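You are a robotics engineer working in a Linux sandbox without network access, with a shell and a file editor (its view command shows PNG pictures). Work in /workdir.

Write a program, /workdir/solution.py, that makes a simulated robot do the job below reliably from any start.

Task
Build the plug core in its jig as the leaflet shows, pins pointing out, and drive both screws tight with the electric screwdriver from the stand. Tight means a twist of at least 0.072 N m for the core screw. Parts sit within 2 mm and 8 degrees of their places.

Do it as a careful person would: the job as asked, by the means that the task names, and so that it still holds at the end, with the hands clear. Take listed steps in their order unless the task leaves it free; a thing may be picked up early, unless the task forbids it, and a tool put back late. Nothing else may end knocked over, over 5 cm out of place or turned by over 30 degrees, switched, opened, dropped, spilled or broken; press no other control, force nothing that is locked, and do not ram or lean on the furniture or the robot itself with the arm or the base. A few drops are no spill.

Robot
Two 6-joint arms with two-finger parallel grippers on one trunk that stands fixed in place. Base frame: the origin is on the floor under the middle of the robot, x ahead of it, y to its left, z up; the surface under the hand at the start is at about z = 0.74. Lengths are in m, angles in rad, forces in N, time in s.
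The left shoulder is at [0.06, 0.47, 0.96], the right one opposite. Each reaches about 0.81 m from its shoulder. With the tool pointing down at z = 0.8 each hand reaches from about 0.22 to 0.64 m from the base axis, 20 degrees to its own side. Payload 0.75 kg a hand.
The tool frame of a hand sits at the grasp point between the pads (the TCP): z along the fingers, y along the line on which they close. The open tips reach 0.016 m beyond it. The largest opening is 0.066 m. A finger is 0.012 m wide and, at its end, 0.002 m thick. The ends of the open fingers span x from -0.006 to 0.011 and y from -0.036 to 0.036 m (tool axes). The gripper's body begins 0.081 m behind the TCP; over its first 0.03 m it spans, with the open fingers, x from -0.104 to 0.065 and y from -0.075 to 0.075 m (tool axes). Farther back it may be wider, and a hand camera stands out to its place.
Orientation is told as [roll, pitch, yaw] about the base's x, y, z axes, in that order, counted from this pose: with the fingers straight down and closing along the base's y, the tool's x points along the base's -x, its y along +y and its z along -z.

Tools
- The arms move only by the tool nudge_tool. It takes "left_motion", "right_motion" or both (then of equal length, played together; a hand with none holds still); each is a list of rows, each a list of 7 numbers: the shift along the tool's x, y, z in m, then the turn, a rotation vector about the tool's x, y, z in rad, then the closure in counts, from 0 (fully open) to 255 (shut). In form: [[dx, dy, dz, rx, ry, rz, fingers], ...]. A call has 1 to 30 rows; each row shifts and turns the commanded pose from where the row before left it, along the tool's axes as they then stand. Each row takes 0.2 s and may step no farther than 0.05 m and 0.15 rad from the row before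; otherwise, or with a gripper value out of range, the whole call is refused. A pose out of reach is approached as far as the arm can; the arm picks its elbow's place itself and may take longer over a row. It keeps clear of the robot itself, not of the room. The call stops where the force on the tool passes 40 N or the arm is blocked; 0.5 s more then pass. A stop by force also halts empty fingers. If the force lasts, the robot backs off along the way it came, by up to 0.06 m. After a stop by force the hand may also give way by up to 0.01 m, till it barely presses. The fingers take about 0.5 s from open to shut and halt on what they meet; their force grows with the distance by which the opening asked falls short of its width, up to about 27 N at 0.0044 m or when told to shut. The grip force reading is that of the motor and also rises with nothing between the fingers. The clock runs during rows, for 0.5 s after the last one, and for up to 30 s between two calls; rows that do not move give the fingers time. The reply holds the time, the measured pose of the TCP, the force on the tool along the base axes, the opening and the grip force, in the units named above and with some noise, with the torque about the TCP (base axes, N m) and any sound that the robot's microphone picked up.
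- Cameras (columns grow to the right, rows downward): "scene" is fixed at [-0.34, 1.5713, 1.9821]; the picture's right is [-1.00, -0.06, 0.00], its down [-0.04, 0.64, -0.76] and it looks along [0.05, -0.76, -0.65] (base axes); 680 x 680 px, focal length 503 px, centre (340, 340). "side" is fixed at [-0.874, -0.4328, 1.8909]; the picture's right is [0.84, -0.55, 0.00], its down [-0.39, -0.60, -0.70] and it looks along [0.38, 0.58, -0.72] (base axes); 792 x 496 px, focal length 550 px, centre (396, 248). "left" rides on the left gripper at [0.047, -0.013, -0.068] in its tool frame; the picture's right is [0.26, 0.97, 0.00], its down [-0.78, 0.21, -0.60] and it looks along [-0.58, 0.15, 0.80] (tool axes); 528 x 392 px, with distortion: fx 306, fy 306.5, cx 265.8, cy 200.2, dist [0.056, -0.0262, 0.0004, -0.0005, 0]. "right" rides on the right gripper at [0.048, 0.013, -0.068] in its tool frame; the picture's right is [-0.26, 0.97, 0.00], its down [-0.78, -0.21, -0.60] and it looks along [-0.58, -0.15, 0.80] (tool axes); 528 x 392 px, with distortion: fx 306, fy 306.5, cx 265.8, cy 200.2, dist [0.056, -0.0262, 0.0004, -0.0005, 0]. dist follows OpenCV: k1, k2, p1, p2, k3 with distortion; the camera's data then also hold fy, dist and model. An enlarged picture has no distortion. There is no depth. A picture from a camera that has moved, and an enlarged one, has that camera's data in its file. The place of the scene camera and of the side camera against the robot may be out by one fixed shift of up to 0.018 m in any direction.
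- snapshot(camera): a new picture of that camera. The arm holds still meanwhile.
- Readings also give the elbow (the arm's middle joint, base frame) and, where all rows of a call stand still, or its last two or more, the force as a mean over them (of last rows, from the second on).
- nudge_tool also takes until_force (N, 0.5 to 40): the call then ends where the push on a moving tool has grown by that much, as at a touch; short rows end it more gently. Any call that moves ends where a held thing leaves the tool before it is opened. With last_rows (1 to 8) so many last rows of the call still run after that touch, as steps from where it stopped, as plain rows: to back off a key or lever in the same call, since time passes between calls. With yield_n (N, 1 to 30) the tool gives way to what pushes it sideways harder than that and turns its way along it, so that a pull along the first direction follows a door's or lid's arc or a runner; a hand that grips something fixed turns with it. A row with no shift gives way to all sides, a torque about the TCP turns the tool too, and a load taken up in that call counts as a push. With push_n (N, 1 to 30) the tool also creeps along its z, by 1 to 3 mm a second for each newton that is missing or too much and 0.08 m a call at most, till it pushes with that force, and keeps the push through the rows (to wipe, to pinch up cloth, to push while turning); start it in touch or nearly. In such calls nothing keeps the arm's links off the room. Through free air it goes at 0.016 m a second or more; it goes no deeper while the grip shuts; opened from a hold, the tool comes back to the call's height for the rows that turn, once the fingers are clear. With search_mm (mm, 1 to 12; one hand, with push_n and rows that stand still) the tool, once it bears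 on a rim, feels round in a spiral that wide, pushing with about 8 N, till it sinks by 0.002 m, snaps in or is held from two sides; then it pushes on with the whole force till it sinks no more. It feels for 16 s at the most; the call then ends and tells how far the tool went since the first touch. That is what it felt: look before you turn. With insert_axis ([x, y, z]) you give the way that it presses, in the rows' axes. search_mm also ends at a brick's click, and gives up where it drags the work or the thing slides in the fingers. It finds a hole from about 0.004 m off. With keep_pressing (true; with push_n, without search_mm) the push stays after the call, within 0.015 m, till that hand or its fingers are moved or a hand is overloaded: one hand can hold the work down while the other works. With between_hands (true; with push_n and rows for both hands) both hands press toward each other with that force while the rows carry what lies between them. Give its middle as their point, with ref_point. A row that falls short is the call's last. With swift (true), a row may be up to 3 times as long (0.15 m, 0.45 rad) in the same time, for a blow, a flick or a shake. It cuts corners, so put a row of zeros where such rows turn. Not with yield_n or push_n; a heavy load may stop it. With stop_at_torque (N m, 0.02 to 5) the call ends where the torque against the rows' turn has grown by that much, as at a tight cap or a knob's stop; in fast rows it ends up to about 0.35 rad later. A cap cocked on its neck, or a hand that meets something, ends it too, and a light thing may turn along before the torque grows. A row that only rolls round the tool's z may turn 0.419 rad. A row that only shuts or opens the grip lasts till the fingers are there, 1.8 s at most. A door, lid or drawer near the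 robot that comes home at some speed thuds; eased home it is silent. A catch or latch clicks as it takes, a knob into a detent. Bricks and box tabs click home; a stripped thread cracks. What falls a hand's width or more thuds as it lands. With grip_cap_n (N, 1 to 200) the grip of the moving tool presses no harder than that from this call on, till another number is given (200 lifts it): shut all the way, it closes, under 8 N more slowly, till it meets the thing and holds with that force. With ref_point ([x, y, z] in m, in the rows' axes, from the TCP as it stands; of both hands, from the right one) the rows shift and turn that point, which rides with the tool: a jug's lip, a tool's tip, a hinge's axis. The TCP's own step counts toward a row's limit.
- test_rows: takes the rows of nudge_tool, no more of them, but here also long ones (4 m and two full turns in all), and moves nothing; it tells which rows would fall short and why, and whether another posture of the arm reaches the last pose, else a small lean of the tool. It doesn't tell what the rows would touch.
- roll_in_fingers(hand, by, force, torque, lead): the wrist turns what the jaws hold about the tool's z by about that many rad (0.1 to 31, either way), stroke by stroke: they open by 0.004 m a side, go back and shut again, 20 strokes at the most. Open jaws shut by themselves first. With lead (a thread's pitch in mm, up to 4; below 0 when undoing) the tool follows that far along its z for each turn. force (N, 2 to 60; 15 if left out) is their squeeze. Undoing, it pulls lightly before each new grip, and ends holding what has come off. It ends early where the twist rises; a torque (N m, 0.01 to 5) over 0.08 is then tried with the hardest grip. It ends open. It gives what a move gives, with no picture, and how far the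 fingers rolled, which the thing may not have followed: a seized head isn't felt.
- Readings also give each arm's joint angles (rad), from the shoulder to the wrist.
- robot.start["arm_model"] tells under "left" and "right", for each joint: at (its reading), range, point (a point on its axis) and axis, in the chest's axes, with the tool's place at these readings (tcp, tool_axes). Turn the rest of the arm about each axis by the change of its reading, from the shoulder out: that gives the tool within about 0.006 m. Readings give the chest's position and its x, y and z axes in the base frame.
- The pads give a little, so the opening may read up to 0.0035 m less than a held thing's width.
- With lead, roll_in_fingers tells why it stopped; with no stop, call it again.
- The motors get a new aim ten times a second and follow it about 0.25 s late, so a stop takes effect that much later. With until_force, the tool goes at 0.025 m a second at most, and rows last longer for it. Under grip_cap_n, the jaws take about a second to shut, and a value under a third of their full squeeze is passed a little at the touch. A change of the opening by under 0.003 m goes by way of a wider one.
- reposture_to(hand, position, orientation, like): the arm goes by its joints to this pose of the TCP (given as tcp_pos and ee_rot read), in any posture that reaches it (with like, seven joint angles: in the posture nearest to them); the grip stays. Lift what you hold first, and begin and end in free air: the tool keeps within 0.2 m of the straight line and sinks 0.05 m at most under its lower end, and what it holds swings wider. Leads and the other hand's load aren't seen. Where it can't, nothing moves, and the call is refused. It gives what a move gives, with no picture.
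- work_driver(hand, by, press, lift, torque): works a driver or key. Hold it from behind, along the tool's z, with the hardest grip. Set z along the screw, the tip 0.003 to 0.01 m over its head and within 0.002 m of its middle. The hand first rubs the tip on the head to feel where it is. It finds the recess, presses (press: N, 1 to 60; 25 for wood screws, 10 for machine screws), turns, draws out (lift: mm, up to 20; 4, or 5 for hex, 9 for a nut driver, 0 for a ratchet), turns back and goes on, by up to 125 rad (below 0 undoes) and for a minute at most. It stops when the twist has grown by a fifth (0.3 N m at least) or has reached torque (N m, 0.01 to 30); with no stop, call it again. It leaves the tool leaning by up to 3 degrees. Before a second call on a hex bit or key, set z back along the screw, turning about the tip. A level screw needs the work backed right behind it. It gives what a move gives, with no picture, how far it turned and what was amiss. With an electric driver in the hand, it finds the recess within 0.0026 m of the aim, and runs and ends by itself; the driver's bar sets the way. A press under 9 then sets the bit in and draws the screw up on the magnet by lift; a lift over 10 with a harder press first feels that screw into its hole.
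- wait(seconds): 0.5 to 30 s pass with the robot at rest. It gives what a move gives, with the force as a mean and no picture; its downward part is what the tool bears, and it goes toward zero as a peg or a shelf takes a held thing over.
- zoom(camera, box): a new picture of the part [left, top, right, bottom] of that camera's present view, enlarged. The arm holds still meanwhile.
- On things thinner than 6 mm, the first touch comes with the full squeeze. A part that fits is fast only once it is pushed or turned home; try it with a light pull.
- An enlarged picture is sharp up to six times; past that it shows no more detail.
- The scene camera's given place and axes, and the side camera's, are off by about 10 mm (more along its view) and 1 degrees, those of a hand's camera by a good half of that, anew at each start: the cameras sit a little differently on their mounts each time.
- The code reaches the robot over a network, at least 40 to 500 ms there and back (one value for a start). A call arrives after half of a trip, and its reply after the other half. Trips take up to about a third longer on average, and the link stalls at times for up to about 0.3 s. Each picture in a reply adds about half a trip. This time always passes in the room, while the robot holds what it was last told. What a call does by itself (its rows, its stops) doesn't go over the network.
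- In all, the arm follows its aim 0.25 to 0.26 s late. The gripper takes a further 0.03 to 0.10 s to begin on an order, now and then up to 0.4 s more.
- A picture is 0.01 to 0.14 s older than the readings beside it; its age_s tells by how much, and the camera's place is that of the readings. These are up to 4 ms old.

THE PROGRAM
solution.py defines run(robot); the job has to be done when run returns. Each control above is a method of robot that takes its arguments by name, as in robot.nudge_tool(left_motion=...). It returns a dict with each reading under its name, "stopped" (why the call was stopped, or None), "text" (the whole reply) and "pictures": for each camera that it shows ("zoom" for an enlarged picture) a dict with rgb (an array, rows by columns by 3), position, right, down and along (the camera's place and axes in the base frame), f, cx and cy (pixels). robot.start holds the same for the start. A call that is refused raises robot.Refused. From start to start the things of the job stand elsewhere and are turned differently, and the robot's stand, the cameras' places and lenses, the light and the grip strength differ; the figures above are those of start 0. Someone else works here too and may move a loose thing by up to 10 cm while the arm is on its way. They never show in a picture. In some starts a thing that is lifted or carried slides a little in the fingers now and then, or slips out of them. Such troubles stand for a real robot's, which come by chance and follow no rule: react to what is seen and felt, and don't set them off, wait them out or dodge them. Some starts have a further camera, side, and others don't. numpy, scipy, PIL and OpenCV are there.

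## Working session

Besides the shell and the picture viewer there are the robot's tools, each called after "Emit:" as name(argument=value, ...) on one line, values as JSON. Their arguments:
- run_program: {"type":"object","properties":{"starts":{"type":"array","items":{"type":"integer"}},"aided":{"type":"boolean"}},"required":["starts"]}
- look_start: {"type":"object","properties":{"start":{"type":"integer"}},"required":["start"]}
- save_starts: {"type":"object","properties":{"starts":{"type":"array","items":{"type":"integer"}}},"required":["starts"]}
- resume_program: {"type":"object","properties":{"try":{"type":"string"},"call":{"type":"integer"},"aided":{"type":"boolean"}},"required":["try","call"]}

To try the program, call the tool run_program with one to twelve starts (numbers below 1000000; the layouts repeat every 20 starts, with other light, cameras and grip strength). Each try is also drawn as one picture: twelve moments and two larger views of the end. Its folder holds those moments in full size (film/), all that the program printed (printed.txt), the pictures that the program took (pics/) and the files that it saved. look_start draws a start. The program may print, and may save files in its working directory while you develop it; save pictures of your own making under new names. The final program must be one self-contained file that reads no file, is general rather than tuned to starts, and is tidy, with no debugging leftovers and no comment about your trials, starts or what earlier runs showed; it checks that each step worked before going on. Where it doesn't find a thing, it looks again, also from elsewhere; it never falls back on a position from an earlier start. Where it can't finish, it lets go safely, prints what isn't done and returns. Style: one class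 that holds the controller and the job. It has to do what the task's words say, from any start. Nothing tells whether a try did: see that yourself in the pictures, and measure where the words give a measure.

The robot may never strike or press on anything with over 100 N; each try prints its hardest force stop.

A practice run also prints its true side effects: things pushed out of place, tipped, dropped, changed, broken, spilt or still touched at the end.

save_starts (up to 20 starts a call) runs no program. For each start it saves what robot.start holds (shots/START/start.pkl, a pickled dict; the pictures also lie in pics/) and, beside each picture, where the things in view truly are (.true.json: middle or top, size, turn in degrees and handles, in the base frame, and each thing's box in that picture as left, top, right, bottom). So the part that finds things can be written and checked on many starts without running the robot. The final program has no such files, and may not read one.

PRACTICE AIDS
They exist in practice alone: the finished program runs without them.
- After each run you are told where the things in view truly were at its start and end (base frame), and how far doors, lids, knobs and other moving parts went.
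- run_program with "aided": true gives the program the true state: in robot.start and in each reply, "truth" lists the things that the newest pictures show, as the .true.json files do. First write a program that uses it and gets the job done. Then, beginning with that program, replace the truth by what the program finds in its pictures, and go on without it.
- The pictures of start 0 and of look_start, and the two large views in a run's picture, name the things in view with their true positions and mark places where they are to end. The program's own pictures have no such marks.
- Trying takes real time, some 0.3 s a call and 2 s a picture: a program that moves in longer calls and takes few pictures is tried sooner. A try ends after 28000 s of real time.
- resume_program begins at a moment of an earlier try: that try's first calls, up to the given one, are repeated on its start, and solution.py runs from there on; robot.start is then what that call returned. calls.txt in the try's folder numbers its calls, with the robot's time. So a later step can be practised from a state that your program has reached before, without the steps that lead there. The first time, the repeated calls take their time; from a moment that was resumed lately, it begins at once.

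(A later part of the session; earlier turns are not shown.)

```bash
cd /workdir; sed -n 1,330p src/e_job.py
```

```text
# ---------------------------------------------------------------- the job

# The leaflet's steps in their order: each part, what it goes into, and where.
SEATS = {
    "shell": ("jig", at(0, 0, JIG_FLOOR)),
    "first fork": ("shell", at(5.95, 6.78, SLOT_FLOOR)),
    "second fork": ("shell", at(5.95, -6.78, SLOT_FLOOR)),
    "divider": ("shell", at(5.45, 0, SLOT_FLOOR)),
    "cutout": ("shell", at(-14.05, 0, SLOT_FLOOR)),
    "carrier": ("shell", at(26.5, 0, SLOT_FLOOR)),
    "cover": ("shell", at(0, 0, SHELL_FLANGE)),
    "first screw": ("cover", at(0, SCREW_HOLE, 4)),
    "second screw": ("cover", at(0, -SCREW_HOLE, 4)),
}
STEPS = tuple(SEATS)
# Once it is screwed shut, a core that has left its jig is put back as a whole.
SEATS["core"] = SEATS["shell"]
SEAT_DEPTHS = {"shell": 6, "fork": 8, "divider": 8, "cutout": 8, "carrier": 8, "cover": 4, "screw": 12, "core": 6}
GUIDED = 4
ENTRY_TILTS = {"shell": (1.5, 1.5), "fork": (9, 3.5), "divider": (10, 3), "cutout": (5, 6), "carrier": (4, 5),
               "cover": (-1, -1), "screw": (5, 5), "core": (1.5, 1.5)}
SCREWS = ("first screw", "second screw")
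DRIVER_SOCKET = at(0, 0, 6)
DRIVER_TURNS = np.array([0, 15, -15, 45, -45, 90, -90, 135, -135, 180])
DRIVER_WEIGHT, DRIVING_PRESS = 2.5, 16.0
COLOURS = {"holder": "orange", "tray": "blue", "stand": "pale", "jig": "pale", "shell": "grey", "cover": "grey",
           "cutout": "pale", "fork": "brass", "divider": "black", "carrier": "black", "screw": "black",
           "driver": "black", "core": "grey"}
BOLTED = ("stand", "jig")
FIXTURES = ("holder", "tray", *BOLTED)
NAMES = (*FIXTURES, *SEATS, "driver", "leaflet")

ARM_DOUBT = np.r_[np.array([1.2, 1.2, 1.5, 2.5, 2.5, 2.5]) * DEG, 0.02, 0.02, spread(1.5, 1.5, 1.5, 0.5, 0.5, 0.5),
                  np.full(3, 1.0 * MM)]
FAR, CLOSE = spread(15, 15, 10, 3, 3, 4), spread(5, 5, 2, 0.2, 0.2, 3)
SEATED, UNPROVEN = spread(0.5, 0.5, 0.003, 0.01, 0.01, 2), spread(0.4, 0.4, 2, 2, 2, 3)
THREADED, LOOSE = spread(0.25, 0.25, 3, 0.01, 0.01, 0.01), spread(3, 3, 0.15, 3, 3, 6)
HELD, HELD_DRIVER = spread(1.5, 0.3, 0.15, 0.4, 3, 1.5), spread(3, 0.3, 3, 0.3, 3, 0.5)
PINCHED, MEASURED = spread(0.2, 0.2, 0.01, 0.02, 0.02, 1.5), np.full(6, 1e-6)
LYING, LEANING = spread(1.5, 1.5, 0.3, 2, 2, 6), spread(1.5, 1.5, 0.3, 5, 5, 9)
POCKETED, TOTTERING = spread(0.7, 0.7, 0.1, 0.5, 0.5, 2.5), spread(0.7, 0.7, 0.3, 12, 12, 0.01)
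TOUCH, BUMP = 3.0, 14.0
HOVER = 0.035
DETOUR = 8.0
OPEN = 66.0


def worth(guess):
    """How well pictures bear out a guess at a part's pose; lying flat is likelier than leaning."""
    return evidence(guess["bodies"]) * (0.7 if guess["rest"] is None else 1)


class PlugCoreJob:
    """The controller of both arms and the job that they do.

    A step that goes wrong but can be tried again raises InterruptedError; RuntimeError ends the job.
    """

    def __init__(self, robot):
        self.robot = robot
        self.joints, self.aim, self.mount, self.nominal_mount = {}, {}, {}, {}
        self.bias = {hand: np.zeros(6) for hand in HANDS}
        self.lean = {hand: np.zeros(6) for hand in HANDS}
        self.closure = {hand: 0 for hand in HANDS}
        self.load = {hand: 0.0 for hand in HANDS}
        self.parked = set()
        self.take(robot.start)
        # One Kalman filter holds the errors of both arms and the places of all free-standing things.
        sizes = [len(ARM_DOUBT)] * 2 + [4] * len(NAMES)
        self.slots = dict(zip(HANDS + NAMES, np.split(np.arange(sum(sizes)), np.cumsum(sizes))))
        self.estimate = np.zeros(sum(sizes))
        self.covariance = np.diag(np.r_[ARM_DOUBT, ARM_DOUBT, np.zeros(4 * len(NAMES))] ** 2)
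        # What bears each thing (None if it stands free), its pose on that, and the socket's pose if it is in one.
        self.base, self.local, self.socket = {}, {}, {}
        self.done, self.loose, self.last_seen = set(), list(SCREWS), {}
        self.large_parts = ("shell", "cover")
        self.overviews = []
        self.setbacks, self.chance = 0, np.random.default_rng(0)

    # ------------------------------------------------------------ where things are

    def tool(self, hand):
        return true_pose(hand, self.joints[hand], self.estimate[self.slots[hand]])

    def camera(self, hand):
        return self.tool(hand) @ self.mount[hand]

    def joints_for(self, hand, poses):
        """The readings at which the tool truly has one or many poses."""
        errors = self.estimate[self.slots[hand]]
        joints = backward(hand, frame(None, -errors[14:]) @ poses @ inverse(moved(np.eye(4), errors[8:14])))
        return joints - joint_errors(joints - joint_errors(joints, errors), errors)

    def pose_of(self, name, estimate=None):
        if name in HANDS:
            return self.tool(name)
        if self.base[name]:
            return self.pose_of(self.base[name]) @ self.local[name]
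        place = (self.estimate if estimate is None else estimate)[self.slots[name]]
        return frame(about_z(place[3]), place[:3]) @ self.local[name]

    def stack_under(self, name):
        """The thing and all that bears it, from the bottom up."""
        return [*self.stack_under(self.base[name]), name] if self.base.get(name) else [name]

    def note_standing(self, name, pose, doubt=0.1, height_doubt=0.3 * MM):
        self.base[name], self.local[name], self.socket[name] = None, frame(pose[:3, :3]), None
        self.restart(self.slots[name], np.r_[pose[:3, 3], 0], [doubt, doubt, height_doubt, 10 * doubt])

    def restart(self, slot, values, doubts):
        self.estimate[slot] = values
        self.covariance[slot, :] = self.covariance[:, slot] = 0
        self.covariance[slot, slot] = np.square(doubts)

    def note_carried(self, name, base, pose):
        self.base[name], self.local[name], self.socket[name] = base, inverse(self.pose_of(base)) @ pose, None

    def note_seated(self, name, base, socket):
        self.base[name], self.local[name], self.socket[name] = base, socket, socket

    def forget(self, name):
        self.last_seen[name] = self.middle_of(name)
        for other in [other for other in self.base if name in self.stack_under(other)]:
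            del self.base[other]

    def learn(self, hand, name, seen, doubt):
        """Corrects the arm's errors and the thing's place by the pose in which the camera saw it."""
        def surprise(estimate):
            camera = true_pose(hand, self.joints[hand], estimate[self.slots[hand]]) @ self.mount[hand]
            return step_between(seen, inverse(camera) @ self.pose_of(name, estimate) @ inverse(self.local[name]))

        slot = self.slots[name]
        if name not in BOLTED:
            self.covariance[slot, slot] += np.square([1 * MM, 1 * MM, 0, 1 * DEG])
        along_sight = np.r_[0.004 * seen[:3, 3] @ seen[:3, :3], 0, 0, 0]
        noise = 9 * doubt + np.diag(spread(0.15, 0.15, 0.15, 0.4, 0.4, 0.3) ** 2) + np.outer(along_sight, along_sight)
        estimate, slopes = self.estimate, np.zeros((6, len(self.estimate)))
        for first in (True, False, False):
            gap = surprise(estimate)
            for index in np.r_[self.slots[hand], slot]:
                slopes[:, index] = (surprise(estimate + 1e-5 * (np.arange(len(estimate)) == index)) - gap) / 1e-5
            was_moved = first and gap @ np.linalg.solve(slopes @ self.covariance @ slopes.T + noise, gap) > 25
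            if was_moved and name not in BOLTED:
                self.covariance[slot, slot] += np.square([30 * MM, 30 * MM, 0, 20 * DEG])
            gain = self.covariance @ slopes.T @ np.linalg.inv(slopes @ self.covariance @ slopes.T + noise)
            estimate = self.estimate - gain @ (gap + slopes @ (self.estimate - estimate))
        self.estimate, self.covariance = estimate, self.covariance - gain @ slopes @ self.covariance
        self.covariance = (self.covariance + self.covariance.T) / 2

    # ------------------------------------------------------------ moving

    def take(self, reply):
        self.reading = reply
        for hand in HANDS:
            rotation = Rotation.from_euler("xyz", reply[hand + "_ee_rot"]).as_matrix() @ FINGERS_DOWN
            self.joints[hand] = backward(hand, frame(rotation, reply[hand + "_tcp_pos"]))

    def opening(self, hand):
        return self.reading[hand + "_width"] / MM

    def force(self, hand):
        """What pushes on the tool, the weight of what it carries aside."""
        felt = self.reading.get(hand + "_mean force", self.reading[hand + "_contact_force"])
        return np.array(felt) + UP * self.weight_in(hand)

    def weight_in(self, hand):
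        return DRIVER_WEIGHT * (self.base.get("driver") == hand)

    def aim_for(self, hand, joints):
        """The aim at which the joints, friction aside, come to rest at those angles."""
        return joints - sag(hand, joints, self.load[hand] + self.weight_in(hand)) + self.bias[hand]

    def reset_aim(self, hand):
        """Makes the commanded pose known, without moving far; stops and long runs of rows let it stray."""
        self.lean[hand], self.bias[hand], self.load[hand] = np.zeros(6), np.zeros(6), 0.0
        for height in range(0, 60, 5):
            pose = raised(forward(hand, self.aim_for(hand, self.joints[hand])), height * MM)
            angles = Rotation.from_matrix(pose[:3, :3] @ FINGERS_DOWN).as_euler("xyz")
            with contextlib.suppress(self.robot.Refused):
                self.take(self.robot.reposture_to(hand=hand, position=pose[:3, 3].tolist(), orientation=angles.tolist(),
                                                  like=list(self.reading[hand + "_joint angles"])))
                self.aim[hand] = backward(hand, pose)
                return
        raise RuntimeError(f"the {hand} arm cannot move from where it is")

    def send(self, hand, aims):
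        """Commands the joints' aims row by row."""
        rows = []
        for aim in aims:
            for count in itertools.count(2):
                poses = [forward(hand, joints) for joints in np.linspace(self.aim[hand], aim, count)]
                steps = np.array([step_between(*pair) for pair in zip(poses, poses[1:])])
                if length(steps[:, :3]).max() < 0.047 and length(steps[:, 3:]).max() < 0.145:
                    break
            rows += [step + [self.closure[hand]] for step in steps.tolist()]
            self.aim[hand] = aim
        for first in range(0, len(rows), 30):
            self.take(self.robot.nudge_tool(**{hand + "_motion": rows[first:first + 30]}))
            shortfalls = [text for key, text in self.reading.items() if key.startswith(hand + " hand out of reach")]
            for reason in filter(None, [self.reading["stopped"], *shortfalls]):
                self.reset_aim(hand)
                raise InterruptedError(reason)

    def steer(self, hand, route, free=True, extra=0.0):
        """Leads the joints along a route, aiming far enough ahead to overcome their friction.

        In free air, what the joints still lack afterwards is added to later aims.
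        """
        here, lean, aims = self.joints[hand], self.lean[hand], []
        play = PLAY + PLAY_PER_NEWTON * self.weight_in(hand)
        for joints in route:
            share = np.clip((joints - here) / (0.0006, 0.001, 0.002, 0.002, 0.002, 0.004), -1, 1)
            here, lean = joints, share * play + (1 - abs(share)) * lean
            aims.append(self.aim_for(hand, joints) + lean)
        self.send(hand, np.array(aims) + extra)
        ahead = here + lean - self.joints[hand]
        self.lean[hand] = np.clip(ahead, -play, play)
        if free and length(self.force(hand) * (0.4, 0.4, 1)) < TOUCH + 0.5:
            change = (ahead - self.lean[hand]) * (0.7, 0.7, 0.6, 0.4, 0.25, 0.4)
            self.bias[hand] = np.clip(self.bias[hand] + change, -0.025, 0.025)

    def approach(self, hand, goal, point=TIP, tolerance=0.7 * MM, tries=6, stride=8 * MM):
        """Brings a point of the tool straight to its goal, correcting by the readings on the way."""
        start = self.tool(hand)
        way = gap_between(start, goal, point)
        count = int(length(way[:3]) / stride) + 1
        for k in range(1, count + tries):
            share = min(k / count, 1)
            rotation = turn(share * way[3:]) @ start[:3, :3]
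            target = frame(rotation, apply(start, point) + share * way[:3] - rotation @ point)
            self.steer(hand, [self.joints_toward(hand, target, point)])
            if length(self.force(hand)) > BUMP:
                self.relax(hand)
                raise InterruptedError("the hand has met something")
            gap = gap_between(self.tool(hand), goal, point)
            if k >= count and length(gap[:3] * (1, 1, 0.7)) < tolerance and length(gap[3:]) < 20 * tolerance:
                break

    def lower(self, hand, goal, point=TIP, stride=2 * MM, touch=TOUCH):
        """Lets a point of the tool down till it is at its goal or something bears it."""
        def left():
            return -gap_between(self.tool(hand), goal, point)[2]

        weight = self.load[hand]
        for _ in range(int(left() / stride) + 8):
            before = left()
            if before < 0.7 * MM or self.force(hand)[2] > touch:
                break
            self.steer(hand, [self.joints_toward(hand, raised(goal, max(before - stride, 0)), point)], False)
            self.load[hand] -= 1.0 * (before - left() < 0.3 * min(before, 2 * MM))
        self.load[hand] = weight

    def press(self, hand, joints, force, rows=1):
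        """Holds the joints at those angles while the hand presses straight down with a force."""
        self.lean[hand], self.load[hand] = np.zeros(6), -force
        self.send(hand, [self.aim_for(hand, joints)] * rows)

    def relax(self, hand):
        """Takes the push off the joints, so that the arm stays put when the fingers open or shut."""
        self.press(hand, self.joints[hand], 0.0)

    def joints_toward(self, hand, goal, point):
        """Joints that put the point at its goal, sparing the sticky big joints where the wrist can do it."""
        gap = gap_between(self.tool(hand), goal, point)
        if length(gap[:3]) > 4 * MM or length(gap[3:]) > 3 * DEG:
            return self.joints_for(hand, goal)
        weights = 1 / spread(0.2, 0.2, 0.4, 0.6, 0.6, 0.6)
        slopes = arm_jacobian(hand, self.joints[hand], point) * weights[:, None]
        reluctance = np.array([0.006, 0.006, 0.003, 0.02, 0.02, 0.05]) ** -2
        return self.joints[hand] + np.linalg.solve(slopes.T @ slopes + np.diag(reluctance), slopes.T @ (gap * weights))

    def set_fingers(self, hand, opening):
        self.closure[hand] = int(round(255 * (1 - np.clip(opening / OPEN, 0, 1))))
        self.send(hand, [self.aim[hand]])

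    def obstacles(self, *ignored):
        return height_maps([{"model": SHAPES[kind_of(name)], "pose": self.pose_of(name)}
                            for name, base in self.base.items() if name not in ignored and base not in HANDS])

    def clearance(self, hand, poses, opening, maps):
        """For each pose of the tool, the room to spare under hand and forearm and before the robot's platform."""
        spare = [headroom(heights, poses, points) - margin * MM
                 for heights, points, margin in zip(maps, hand_points(opening), (0.6, 2, 7))]
        forearm = forearm_points(hand, backward(hand, poses))
        spare = np.min([*spare, np.min(forearm[..., 2] - height_under(maps[-1], forearm), 1)], 0)
        near, margin = poses[:, 0, 3] < PLATFORM_EDGE + 0.12, (4, 9, 0)[self.setbacks % 3] * MM
        if near.any():
            gaps = platform_gaps(hand, self.joints_for(hand, poses[near]), opening)
            spare[near] = np.minimum(spare[near], gaps - margin)
        return spare

    def route_to(self, hand, goal):
        """Joint angles, row by row, that lift the hand over what stands between it and the goal."""
        start, maps = self.tool(hand), self.obstacles()
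        errors = self.estimate[self.slots[hand]]
        load = [apply(self.local[name], SHAPES[kind_of(name)]["points"][::4])
                for name, base in self.base.items() if base == hand]
        best = (-np.inf, None)
        for rise, pull in sorted(itertools.product((0, 0.03, 0.06, 0.1, 0.15, 0.21, 0.28), (0, 0.05, 0.11)), key=sum):
            level = min(start[2, 3], goal[2, 3]) + rise
            up, down = (self.joints_for(hand, np.array([raised(pose, share * max(level - pose[2, 3], 0))
                                                        for share in (0, 0.33, 0.67, 1)])) for pose in (start, goal))
            middle = forward(hand, (up[-1] + down[-1]) / 2)
            middle = backward(hand, shifted(middle, pull * unit((SHOULDERS[hand] - middle[:3, 3]) * (1, 0.3, 0))))
            corners = np.vstack([up, np.r_[middle[:3], (up[-1, 3:] + down[-1, 3:]) / 2], down[::-1]])
            corners[1:-1] = np.clip(corners[1:-1], LOWEST - 0.1, HIGHEST + 0.03)
            effort = np.r_[0, np.cumsum(length(np.diff(corners, axis=0) / (0.07, 0.07, 0.12, 0.14, 0.14, 0.14)))]
            eased = np.sin(np.linspace(0, np.pi / 2, int(1.3 * effort[-1]) + 4)[1:]) ** 2 * effort[-1]
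            route, probes = (np.stack([np.interp(marks, effort, column) for column in corners.T], 1)
                             for marks in (eased, np.arange(0, effort[-1] + 0.2, 0.2)))
            poses = np.array([true_pose(hand, joints, errors) for joints in probes])
            tight, wide = (np.min([self.clearance(hand, poses, self.opening(hand), maps[k:])]
                                  + [headroom(maps[2 * k], poses, points) for points in load], 0) for k in (0, 1))
            from_ends = np.min([length(poses[:, :3, 3] - end[:3, 3]) + 0.1 * length(poses[:, :3, 0] - end[:3, 0])
                                for end in (start, goal)], 0)
            score = (10 * np.minimum(tight - min(tight[0], 0), 0).min()
                     + np.minimum(wide - 0.012, 0)[from_ends > 0.03].sum() / 100)
            best = max(best, (score, route), key=lambda option: option[0])
            if score == 0:
                break
        return best[1]

    def travel(self, hand, goal):
        other = HANDS[hand == "left"]
        if other not in self.parked and other not in self.base.values():
            self.park(other)
        self.parked.discard(hand)
        if abs(self.bias[hand]).max() > 0.012 and hand not in self.base.values():
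            self.reset_aim(hand)
        self.restart(self.slots[hand][14:], 0, ARM_DOUBT[14:])
```

```bash
cd /workdir; sed -n 331,640p src/e_job.py
```

```text
        route = self.route_to(hand, goal)
        self.steer(hand, [*route, route[-1]])

    def park(self, hand):
        self.steer(hand, self.route_to(hand, hand_pose((0.3, SHOULDERS[hand][1] * 1.12, 1.03), 0, 0)))
        self.parked.add(hand)

    # ------------------------------------------------------------ looking

    def picture(self, hand, centre=None, radius=0.0):
        """A picture of the hand's camera, enlarged to a ball round `centre` if that is given."""
        lens = self.robot.start["pictures"][hand]
        size = full = np.array(lens["rgb"].shape[1::-1])
        corner = np.zeros(2)
        if centre is not None:
            point = apply(inverse(self.camera(hand)), centre)
            size = full * np.clip(2 * radius / max(point[2], NEAR) * lens["f"] / full[1], 1 / 6, 1)
            corner = np.clip(project(as_picture(lens), point) - size / 2, 0, full - size)
        shot = self.robot.zoom(camera=hand, box=np.r_[corner, corner + size].astype(int).tolist())["pictures"]["zoom"]
        axes = Rotation.from_matrix(np.c_[shot["right"], shot["down"], shot["along"]]).as_matrix()
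        camera = frame(axes, shot["position"])
        self.nominal_mount.setdefault(hand, inverse(forward(hand, self.joints[hand])) @ camera)
        self.joints[hand] = backward(hand, camera @ inverse(self.nominal_mount[hand]))
        return as_picture(shot)

    def scene(self, hand, doubts):
        """Bodies and groups as the camera should see them; a free-standing thing doubted carries all that stand."""
        to_camera = inverse(self.camera(hand))
        bodies = [{"name": "fingers", "model": fingers_shape(self.opening(hand)), "pose": inverse(self.mount[hand]),
                   "groups": [], "fitted": False}]
        groups, anchor = dict.fromkeys(doubts), [name for name in doubts if not self.base[name]]
        for name in self.base:
            pose, stack = to_camera @ self.pose_of(name), self.stack_under(name)
            carriers = [other for other in doubts if other in stack or other in anchor and hand not in stack]
            bodies.append({"name": name, "model": lit(SHAPES[kind_of(name)], self.pose_of(name)), "pose": pose,
                           "groups": carriers, "fitted": name in doubts, "match": 0.0, "shown": 0.0})
            if name in doubts:
                pivot, step = pose, np.zeros(6)
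                if self.socket[name] is not None:
                    step = step_between(self.socket[name], self.local[name])
                elif self.base[name] == hand:
                    pivot = facing(apply(bodies[0]["pose"], PAD), bodies[0]["pose"][:3, 1])
                elif self.base[name]:
                    pivot = facing(apply(to_camera, self.middle_of(name)))
                else:
                    pivot = pose @ inverse(self.local[name])
                groups[name] = {"pose": pivot, "spread": doubts[name], "step": step, "groups": carriers}
        return bodies, groups

    def match_needed(self, picture, bodies, number):
        """How well a body's edges must match; an empty pocket has much the outline of its part, but not its colour."""
        name = bodies[number]["name"]
        if self.base[name] != "holder":
            return 0.55 if name not in POCKETS else 0.6 if self.socket[name] is None else 0.7
        masks, area = colour_masks(picture), render(picture, bodies, GREEN)[2] == number
        return 0.5 if np.sum((masks[COLOURS[kind_of(name)]] | masks["grey"]) & area) > 0.08 * area.sum() else 0.87

    def study(self, hand, picture, doubts):
        """Fits the doubted things to a picture and notes their poses; returns how well those seen match.

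        If the first is a free-standing thing, it is the mark by which the arm's readings are corrected.
        """
        bodies, groups = track(picture, *self.scene(hand, doubts))
        seen = {body["name"]: body["match"] for number, body in enumerate(bodies)
                if body["fitted"] and body["shown"] > 60 and body["match"] > self.match_needed(picture, bodies, number)}
        poses = {hand: inverse(self.mount[hand]), **{body["name"]: body["pose"] for body in bodies}}
        for name, group in groups.items():
            base = self.base[name]
            if not base and name not in seen:
                return {}
            if not base:
                self.learn(hand, name, group["pose"], group["doubt"])
            elif name in seen:
                self.local[name] = inverse(poses[base]) @ poses[name]
        return seen

    def find_mount(self, hand):
        """Finds how the camera sits on the hand from the outline of its fingers."""
        fits = []
        for opening in (40, OPEN):
            self.set_fingers(hand, opening)
            picture = self.picture(hand)
            pose = inverse(self.nominal_mount[hand])
            fingers = {"name": "fingers", "model": fingers_shape(self.opening(hand)), "pose": pose,
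                       "groups": ["fingers"], "fitted": True}
            groups = {"fingers": {"pose": pose, "spread": spread(6, 6, 6, 0.4, 0.4, 0.4), "step": np.zeros(6)}}
            trials = [np.r_[pose[2, :3] * depth * MM, 0, 0, 0] for depth in range(-12, 13, 3)]
            step = best_shift(shrunk(picture, 3), [fingers], groups, "fingers", GREEN, 25, trials)[1]
            move_group([fingers], groups, "fingers", step)
            fits += [body for body in track(picture, [fingers], groups)[0] if body["match"] > 0.55]
        if fits:
            steps = [step_between(pose, body["pose"]) for body in fits]
            self.mount[hand] = inverse(moved(pose, np.mean(steps, 0)))
        return bool(fits)

    def scan(self, hand):
        """Looks over the hand's whole view for those large things whose places are unknown."""
        wide = self.picture(hand)
        masks = colour_masks(wide)
        self.overviews.append((hand, self.joints[hand], wide, masks))
        for name in FIXTURES:
            if name in self.base and self.share_in_view(hand, wide, name) > 0.7:
                if not self.study(hand, wide, {name: FAR}) and name not in BOLTED:
                    self.forget(name)
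        for name in (*FIXTURES, *self.large_parts, *{"driver"} & set(self.last_seen)):
            for votes, point in self.patches(hand, wide, masks, name) if name not in self.base else ():
                if self.recognise(hand, wide, votes, point, name):
                    break
        return wide, masks

    def share_in_view(self, hand, picture, name):
        bodies, _ = self.scene(hand, {})
        body = next(body for body in bodies if body["name"] == name)
        pixels = project(picture, apply(body["pose"], body["model"]["points"]))
        free = sample(render(picture, bodies[:1], GREEN)[2], pixels, cv2.INTER_NEAREST) < 0
        return np.mean(free & np.all((pixels > 0) & (pixels < picture["rgb"].shape[1::-1]), 1))

    def votes_for(self, hand, picture, masks, name):
        """For each pixel 1 if it has the thing's colour, -1 if not, and 0 if something known may have it there."""
        colour, (bodies, _) = COLOURS[kind_of(name)], self.scene(hand, {})
        shades, _, owners = render(picture, bodies, GREEN)
        alike = [number for number, body in enumerate(bodies)
                 if body["name"] in ("fingers", "driver", "leaflet") or COLOURS[kind_of(body["name"])] == colour]
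        known = np.isin(owners, alike) | (colour == "black") & (shades.max(2) < 70)
        return np.float32(np.where(masks[colour], 1, -1) * (cv2.dilate(np.uint8(known), np.ones((5, 5))) == 0))

    def patches(self, hand, picture, masks, name):
        """Patches of the thing's colour and size that nothing known explains: votes for it, and its place."""
        kind, camera, votes = kind_of(name), self.camera(hand), self.votes_for(hand, picture, masks, name)
        mark, size = (masks["red"], 0.02) if kind == "stand" else (masks[COLOURS[kind]], size_of(name))
        heights = self.obstacles(*NAMES * (name in FIXTURES))[0] + (0.108 if kind == "stand" else 0.006)
        found = []
        for outline in cv2.findContours(np.uint8(mark & (votes != 0)), cv2.RETR_LIST, cv2.CHAIN_APPROX_NONE)[0]:
            if cv2.contourArea(outline, True) < -6:
                middle, sides, _ = cv2.minAreaRect(outline)
                depths = np.arange(0.05, 0.7, MM)
                sight = apply(camera, np.outer(depths, sight_lines(picture, middle)))
                hit = np.argmax(sight[:, 2] < height_under(heights, sight))
                ratio = (max(sides) + 1) * depths[hit] / picture["f"] / size
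                if hit and 0.4 < ratio < 1.7 and self.on_bench(sight[hit]):
                    found.append((abs(np.log(ratio)), sight[hit]))
        return [(votes, point) for _, point in sorted(found, key=lambda patch: patch[0])[:3]]

    def on_bench(self, points, margin=0.0):
        """Whether points lie over this station's part of the bench, to which the jig is bolted."""
        if "jig" not in self.base:
            return np.all(abs(points[..., :2] - (0.44, 0)) < (0.28, 0.52), -1)
        return np.all(abs(apply(inverse(self.pose_of("jig")), points)[..., :2]) + margin < (0.385, 0.23), -1)

    def likely_poses(self, hand, picture, votes, spot, kind, rests, count, reach):
        """The attitudes and poses (camera frame) in which a thing near that spot fits the picture, best first."""
        options, stride = [], 6 if size_of(kind) > 0.1 else 15
        for rest in rests:
            yaws = np.arange(0, 360 if abs(rest[2, 2]) < 0.999 else ALIKE_AFTER.get(kind, 360), stride) - 180
            poses = inverse(self.camera(hand)) @ np.array([frame(about_z(yaw * DEG), spot) @ rest for yaw in yaws])
            options += [(score, kind, rest, pose)
                        for score, pose in outline_fits(picture, votes, SHAPES[kind], poses, reach)[:count]]
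        return [option[1:] for option in sorted(options, key=lambda option: -option[0]) if option[0] > 0.3]

    def best_pose(self, hand, picture, name, options, doubt):
        """Fits the options to the picture's edges and returns the best one's body, with its attitude and doubt."""
        fits = []
        for kind, rest, pose in options:
            bodies = self.scene(hand, {})[0][:1 if name in FIXTURES else None]
            bodies.append({"name": name, "kind": kind, "rest": rest, "model": SHAPES[kind], "pose": pose,
                           "groups": [name], "fitted": True})
            if kind == "stand":
                bodies.insert(1, dict(bodies[-1], name="driver", model=SHAPES["driver"], fitted=False))
            pivot = frame(self.camera(hand)[:3, :3].T, pose[:3, 3])
            groups = {name: {"pose": pivot, "spread": doubt, "step": np.zeros(6)}}
            refine(shrunk(picture, 3), bodies, groups, GREEN, (8, 5, 3))
            fits.append((bodies, groups))
        fits = [track(picture, *fit) for fit in sorted(fits, key=lambda fit: -evidence(fit[0]))[:4]]
        bodies, groups = max(fits, key=lambda fit: evidence(fit[0]))
        return dict(bodies[-1], doubt=groups[name].get("doubt"))

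    def recognise(self, hand, wide, votes, point, name):
        """Tries a large thing in every attitude on a patch of its colour, and notes it if it fits."""
        kind, size = kind_of(name), size_of(name)
        spot = np.r_[point[:2], TABLE if name in FIXTURES else height_under(self.obstacles()[0], point)]
        options = [option for rival in (("shell", "cover") if kind in ("shell", "cover") else (kind,))
                   for option in self.likely_poses(hand, wide, votes, spot, rival, resting_poses(rival), 8, size / 3)]
        if not options:
            return False
        close = self.picture(hand, apply(self.camera(hand) @ options[0][2], SHAPES[kind]["points"].mean(0)),
                             0.8 * size + 0.01)
        found = [self.best_pose(hand, close, name, options, spread(15, 15, 10, 3, 3, 10))]
        prop = self.prop_near(spot, size) if name in self.last_seen and name not in FIXTURES else None
        if prop and found[0]["match"] < 0.75 and name != "driver":
            options += self.likely_poses(hand, wide, votes, spot, kind, leaning_poses(kind), 2, size / 3)
            found.append(self.best_pose(hand, close, name, options, spread(5, 5, 5, 12, 12, 12)))
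        body = max(found, key=lambda body: evidence([body]))
        hidden = body["shown"] < 1.3 * size / body["pose"][2, 3] * close["f"]
        if hidden or body["kind"] != kind or body["match"] < (0.8 if name in BOLTED else 0.6):
            return False
        pose = self.camera(hand) @ body["pose"]
        rest = max(resting_poses(kind), key=lambda rest: rest[2, :3] @ pose[2, :3])
        if prop and rest[2, :3] @ pose[2, :3] < np.cos(6 * DEG):
            self.note_carried(name, prop, pose)
            return True
        self.note_standing(name, laid_flat(pose, rest, spot[2]), height_doubt=(0.3 if name in FIXTURES else 2) * MM)
        self.learn(hand, name, body["pose"] @ inverse(self.local[name]), body["doubt"])
        if name == "stand" and "driver" not in (*self.base, *self.last_seen):
            self.note_seated("driver", "stand", DRIVER_SOCKET)
        return True

    def close_look(self, hand, name, point, reach):
        """A close picture of where a small part may lie, and its likeliest poses there, each with its attitude."""
        kind, size = kind_of(name), size_of(name)
        prop = self.prop_near(point, size)
        if prop:
            self.study(hand, self.picture(hand, point, 0.07), self.doubts_about(hand, prop))
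        look = self.picture(hand, point, reach + size)
        look.update(camera=self.camera(hand), bodies=self.scene(hand, {})[0])
        brush = np.ones((2 + int(MM / length(point - look["camera"][:3, 3]) * look["f"]),) * 2)
        edges = cv2.morphologyEx(render(look, look["bodies"], GREEN)[0].sum(2), cv2.MORPH_GRADIENT, brush)
        look["known"] = dict(look, edges=np.float32(edges > 0))
        votes = self.votes_for(hand, look, colour_masks(look), name)
        spot, options, guesses = np.r_[point[:2], height_under(self.obstacles()[0], point)], [], []
        for flat in (True, False)[:1 + bool(prop)]:
            rests = resting_poses(kind) if flat else leaning_poses(kind)
            for _, rest, pose in self.likely_poses(hand, look, votes, spot, kind, rests, 3 if flat else 1, reach)[:8]:
                options.append((rest if flat else None, look["camera"] @ pose))
        if prop == "holder":
            pockets = [self.pose_of(prop) @ at(*POCKETS[other], SLOT_FLOOR) for other in POCKETS if kind in other]
            options += [(None, pose) for pose in pockets if length(pose[:3, 3] - point) < reach + size / 2]
        for rest, pose in options:
            pose, bodies = fit_to_looks([look], SHAPES[kind], pose, LEANING if rest is None else LYING)
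            guesses.append({"pose": pose, "rest": rest, "bodies": bodies})
        return look, sorted(guesses, key=worth, reverse=True)[:5]

    def identify(self, name, look, guesses):
        """Tests guesses at a small part's pose from two more sides, and notes the best if it holds."""
        model, looks = SHAPES[kind_of(name)], [look]
        point = apply(guesses[0]["pose"], model["points"].mean(0))
        views = self.views_of(point, 0.15, (5, -10, 20), 0.7) + self.views_of(point, 0.24, (5, -10, 20, -30), 0.5)
        for hand, pose in views[:2]:
            self.travel(hand, pose)
            look, more = self.close_look(hand, name, point, 10 * MM)
            looks, guesses = looks + [look], guesses + more
        heights = self.obstacles()[0]
        for guess in guesses:
            pose, rest = fit_to_looks(looks, model, guess["pose"], LOOSE)[0], guess["rest"]
            if rest is not None:
                points = apply(pose, np.vstack([model["points"], model["centre"]]))
                floors = height_under(heights, points)
                pose = laid_flat(pose, rest, floors[abs(floors - points[:, 2].min()).argmin()])
            guess.update(pose=pose, bodies=fit_to_looks(looks, model, pose, spread(1.5, 1.5, 0.15, 1, 1, 1.8))[1])
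        best = max(guesses, key=worth)
        if not views or evidence(best["bodies"]) < 170 or np.mean([body["match"] for body in best["bodies"]]) < 0.65:
            return False
        if best["rest"] is None:
            self.note_carried(name, self.prop_near(point, 0.1), best["pose"])
        else:
            self.note_standing(name, best["pose"], 5 * MM)
        return True

    def prop_near(self, point, reach):
        """The fixture, if any, against which a thing at that point may lean."""
        gaps = [(max((abs(apply(inverse(self.pose_of(name)), point)) - SHAPES[name]["points"].max(0))[:2]), name)
                for name in FIXTURES if name in self.base]
        return min(gaps + [(reach / 2, "")])[1]

    def find_leaflet(self):
        """Finds the leaflet's easel as a long straight border between green table and white paper."""
        cell = 0.005
        ground = lattice(np.arange(0, 1.1, cell), np.arange(-0.8, 0.8, cell), [TABLE]).reshape(220, 320, 3)
        green = pale = np.zeros(ground.shape[:2], bool)
        for hand, joints, picture, masks in self.overviews:
            camera = true_pose(hand, joints, self.estimate[self.slots[hand]]) @ self.mount[hand]
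            pixels = np.float32(project(picture, apply(inverse(camera), ground)))
            green = green | (cv2.remap(np.uint8(masks["green"]), pixels, None, cv2.INTER_NEAREST) > 0)
            pale = pale | (cv2.remap(np.uint8(masks["pale"]), pixels, None, cv2.INTER_NEAREST) > 0)
        votes = np.float32(np.where(green, -1, pale))
        offsets = lattice(np.arange(-55, 56), np.arange(-55, 56), [0]).reshape(111, 111, 3) * cell
        fits = []
        for yaw in np.arange(-135, -44, 1.5) * DEG:
            along, back, _ = np.moveaxis(offsets @ about_z(yaw), -1, 0)
            stencil = np.where((abs(along) < 0.21) & (back > 0), 1, -1) * (abs(along) < 0.25) * (abs(back) < 0.03)
            scores = cv2.filter2D(votes, -1, np.float32(stencil / abs(stencil).sum())) * (ground[..., 0] < 0.75)
            scores *= abs(ground[..., 1]) < 0.45
            fits.append((scores.max(), frame(about_z(yaw), ground.reshape(-1, 3)[scores.argmax()])))
        score, pose = max(fits, key=lambda fit: fit[0])
        if score > 0.45:
            self.note_standing("leaflet", pose)
            for name in [name for name in SEATS if name in self.base]:
                along, back, _ = apply(inverse(pose), self.middle_of(name))
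                if back > 0 and abs(along) < 0.21 + back:
                    del self.base[name]

    def survey(self):
        """Looks over the bench from above with both hands."""
        for hand in HANDS:
            self.reset_aim(hand)
        for pitch, heading in ((-8, 0), (5, 20), (-15, -20)):
            for hand, side in (("right", -1), ("left", 1)):
                for y in (0.02, 0.14, 0.26)[::-side]:
                    self.travel(hand, hand_pose((0.25, side * y, 1.04), -side * (8 + heading) * DEG, pitch * DEG))
                    if hand in self.mount or self.find_mount(hand):
                        self.scan(hand)
            self.find_leaflet()
            if all(name in self.base for name in (*FIXTURES, "leaflet")):
                break
```

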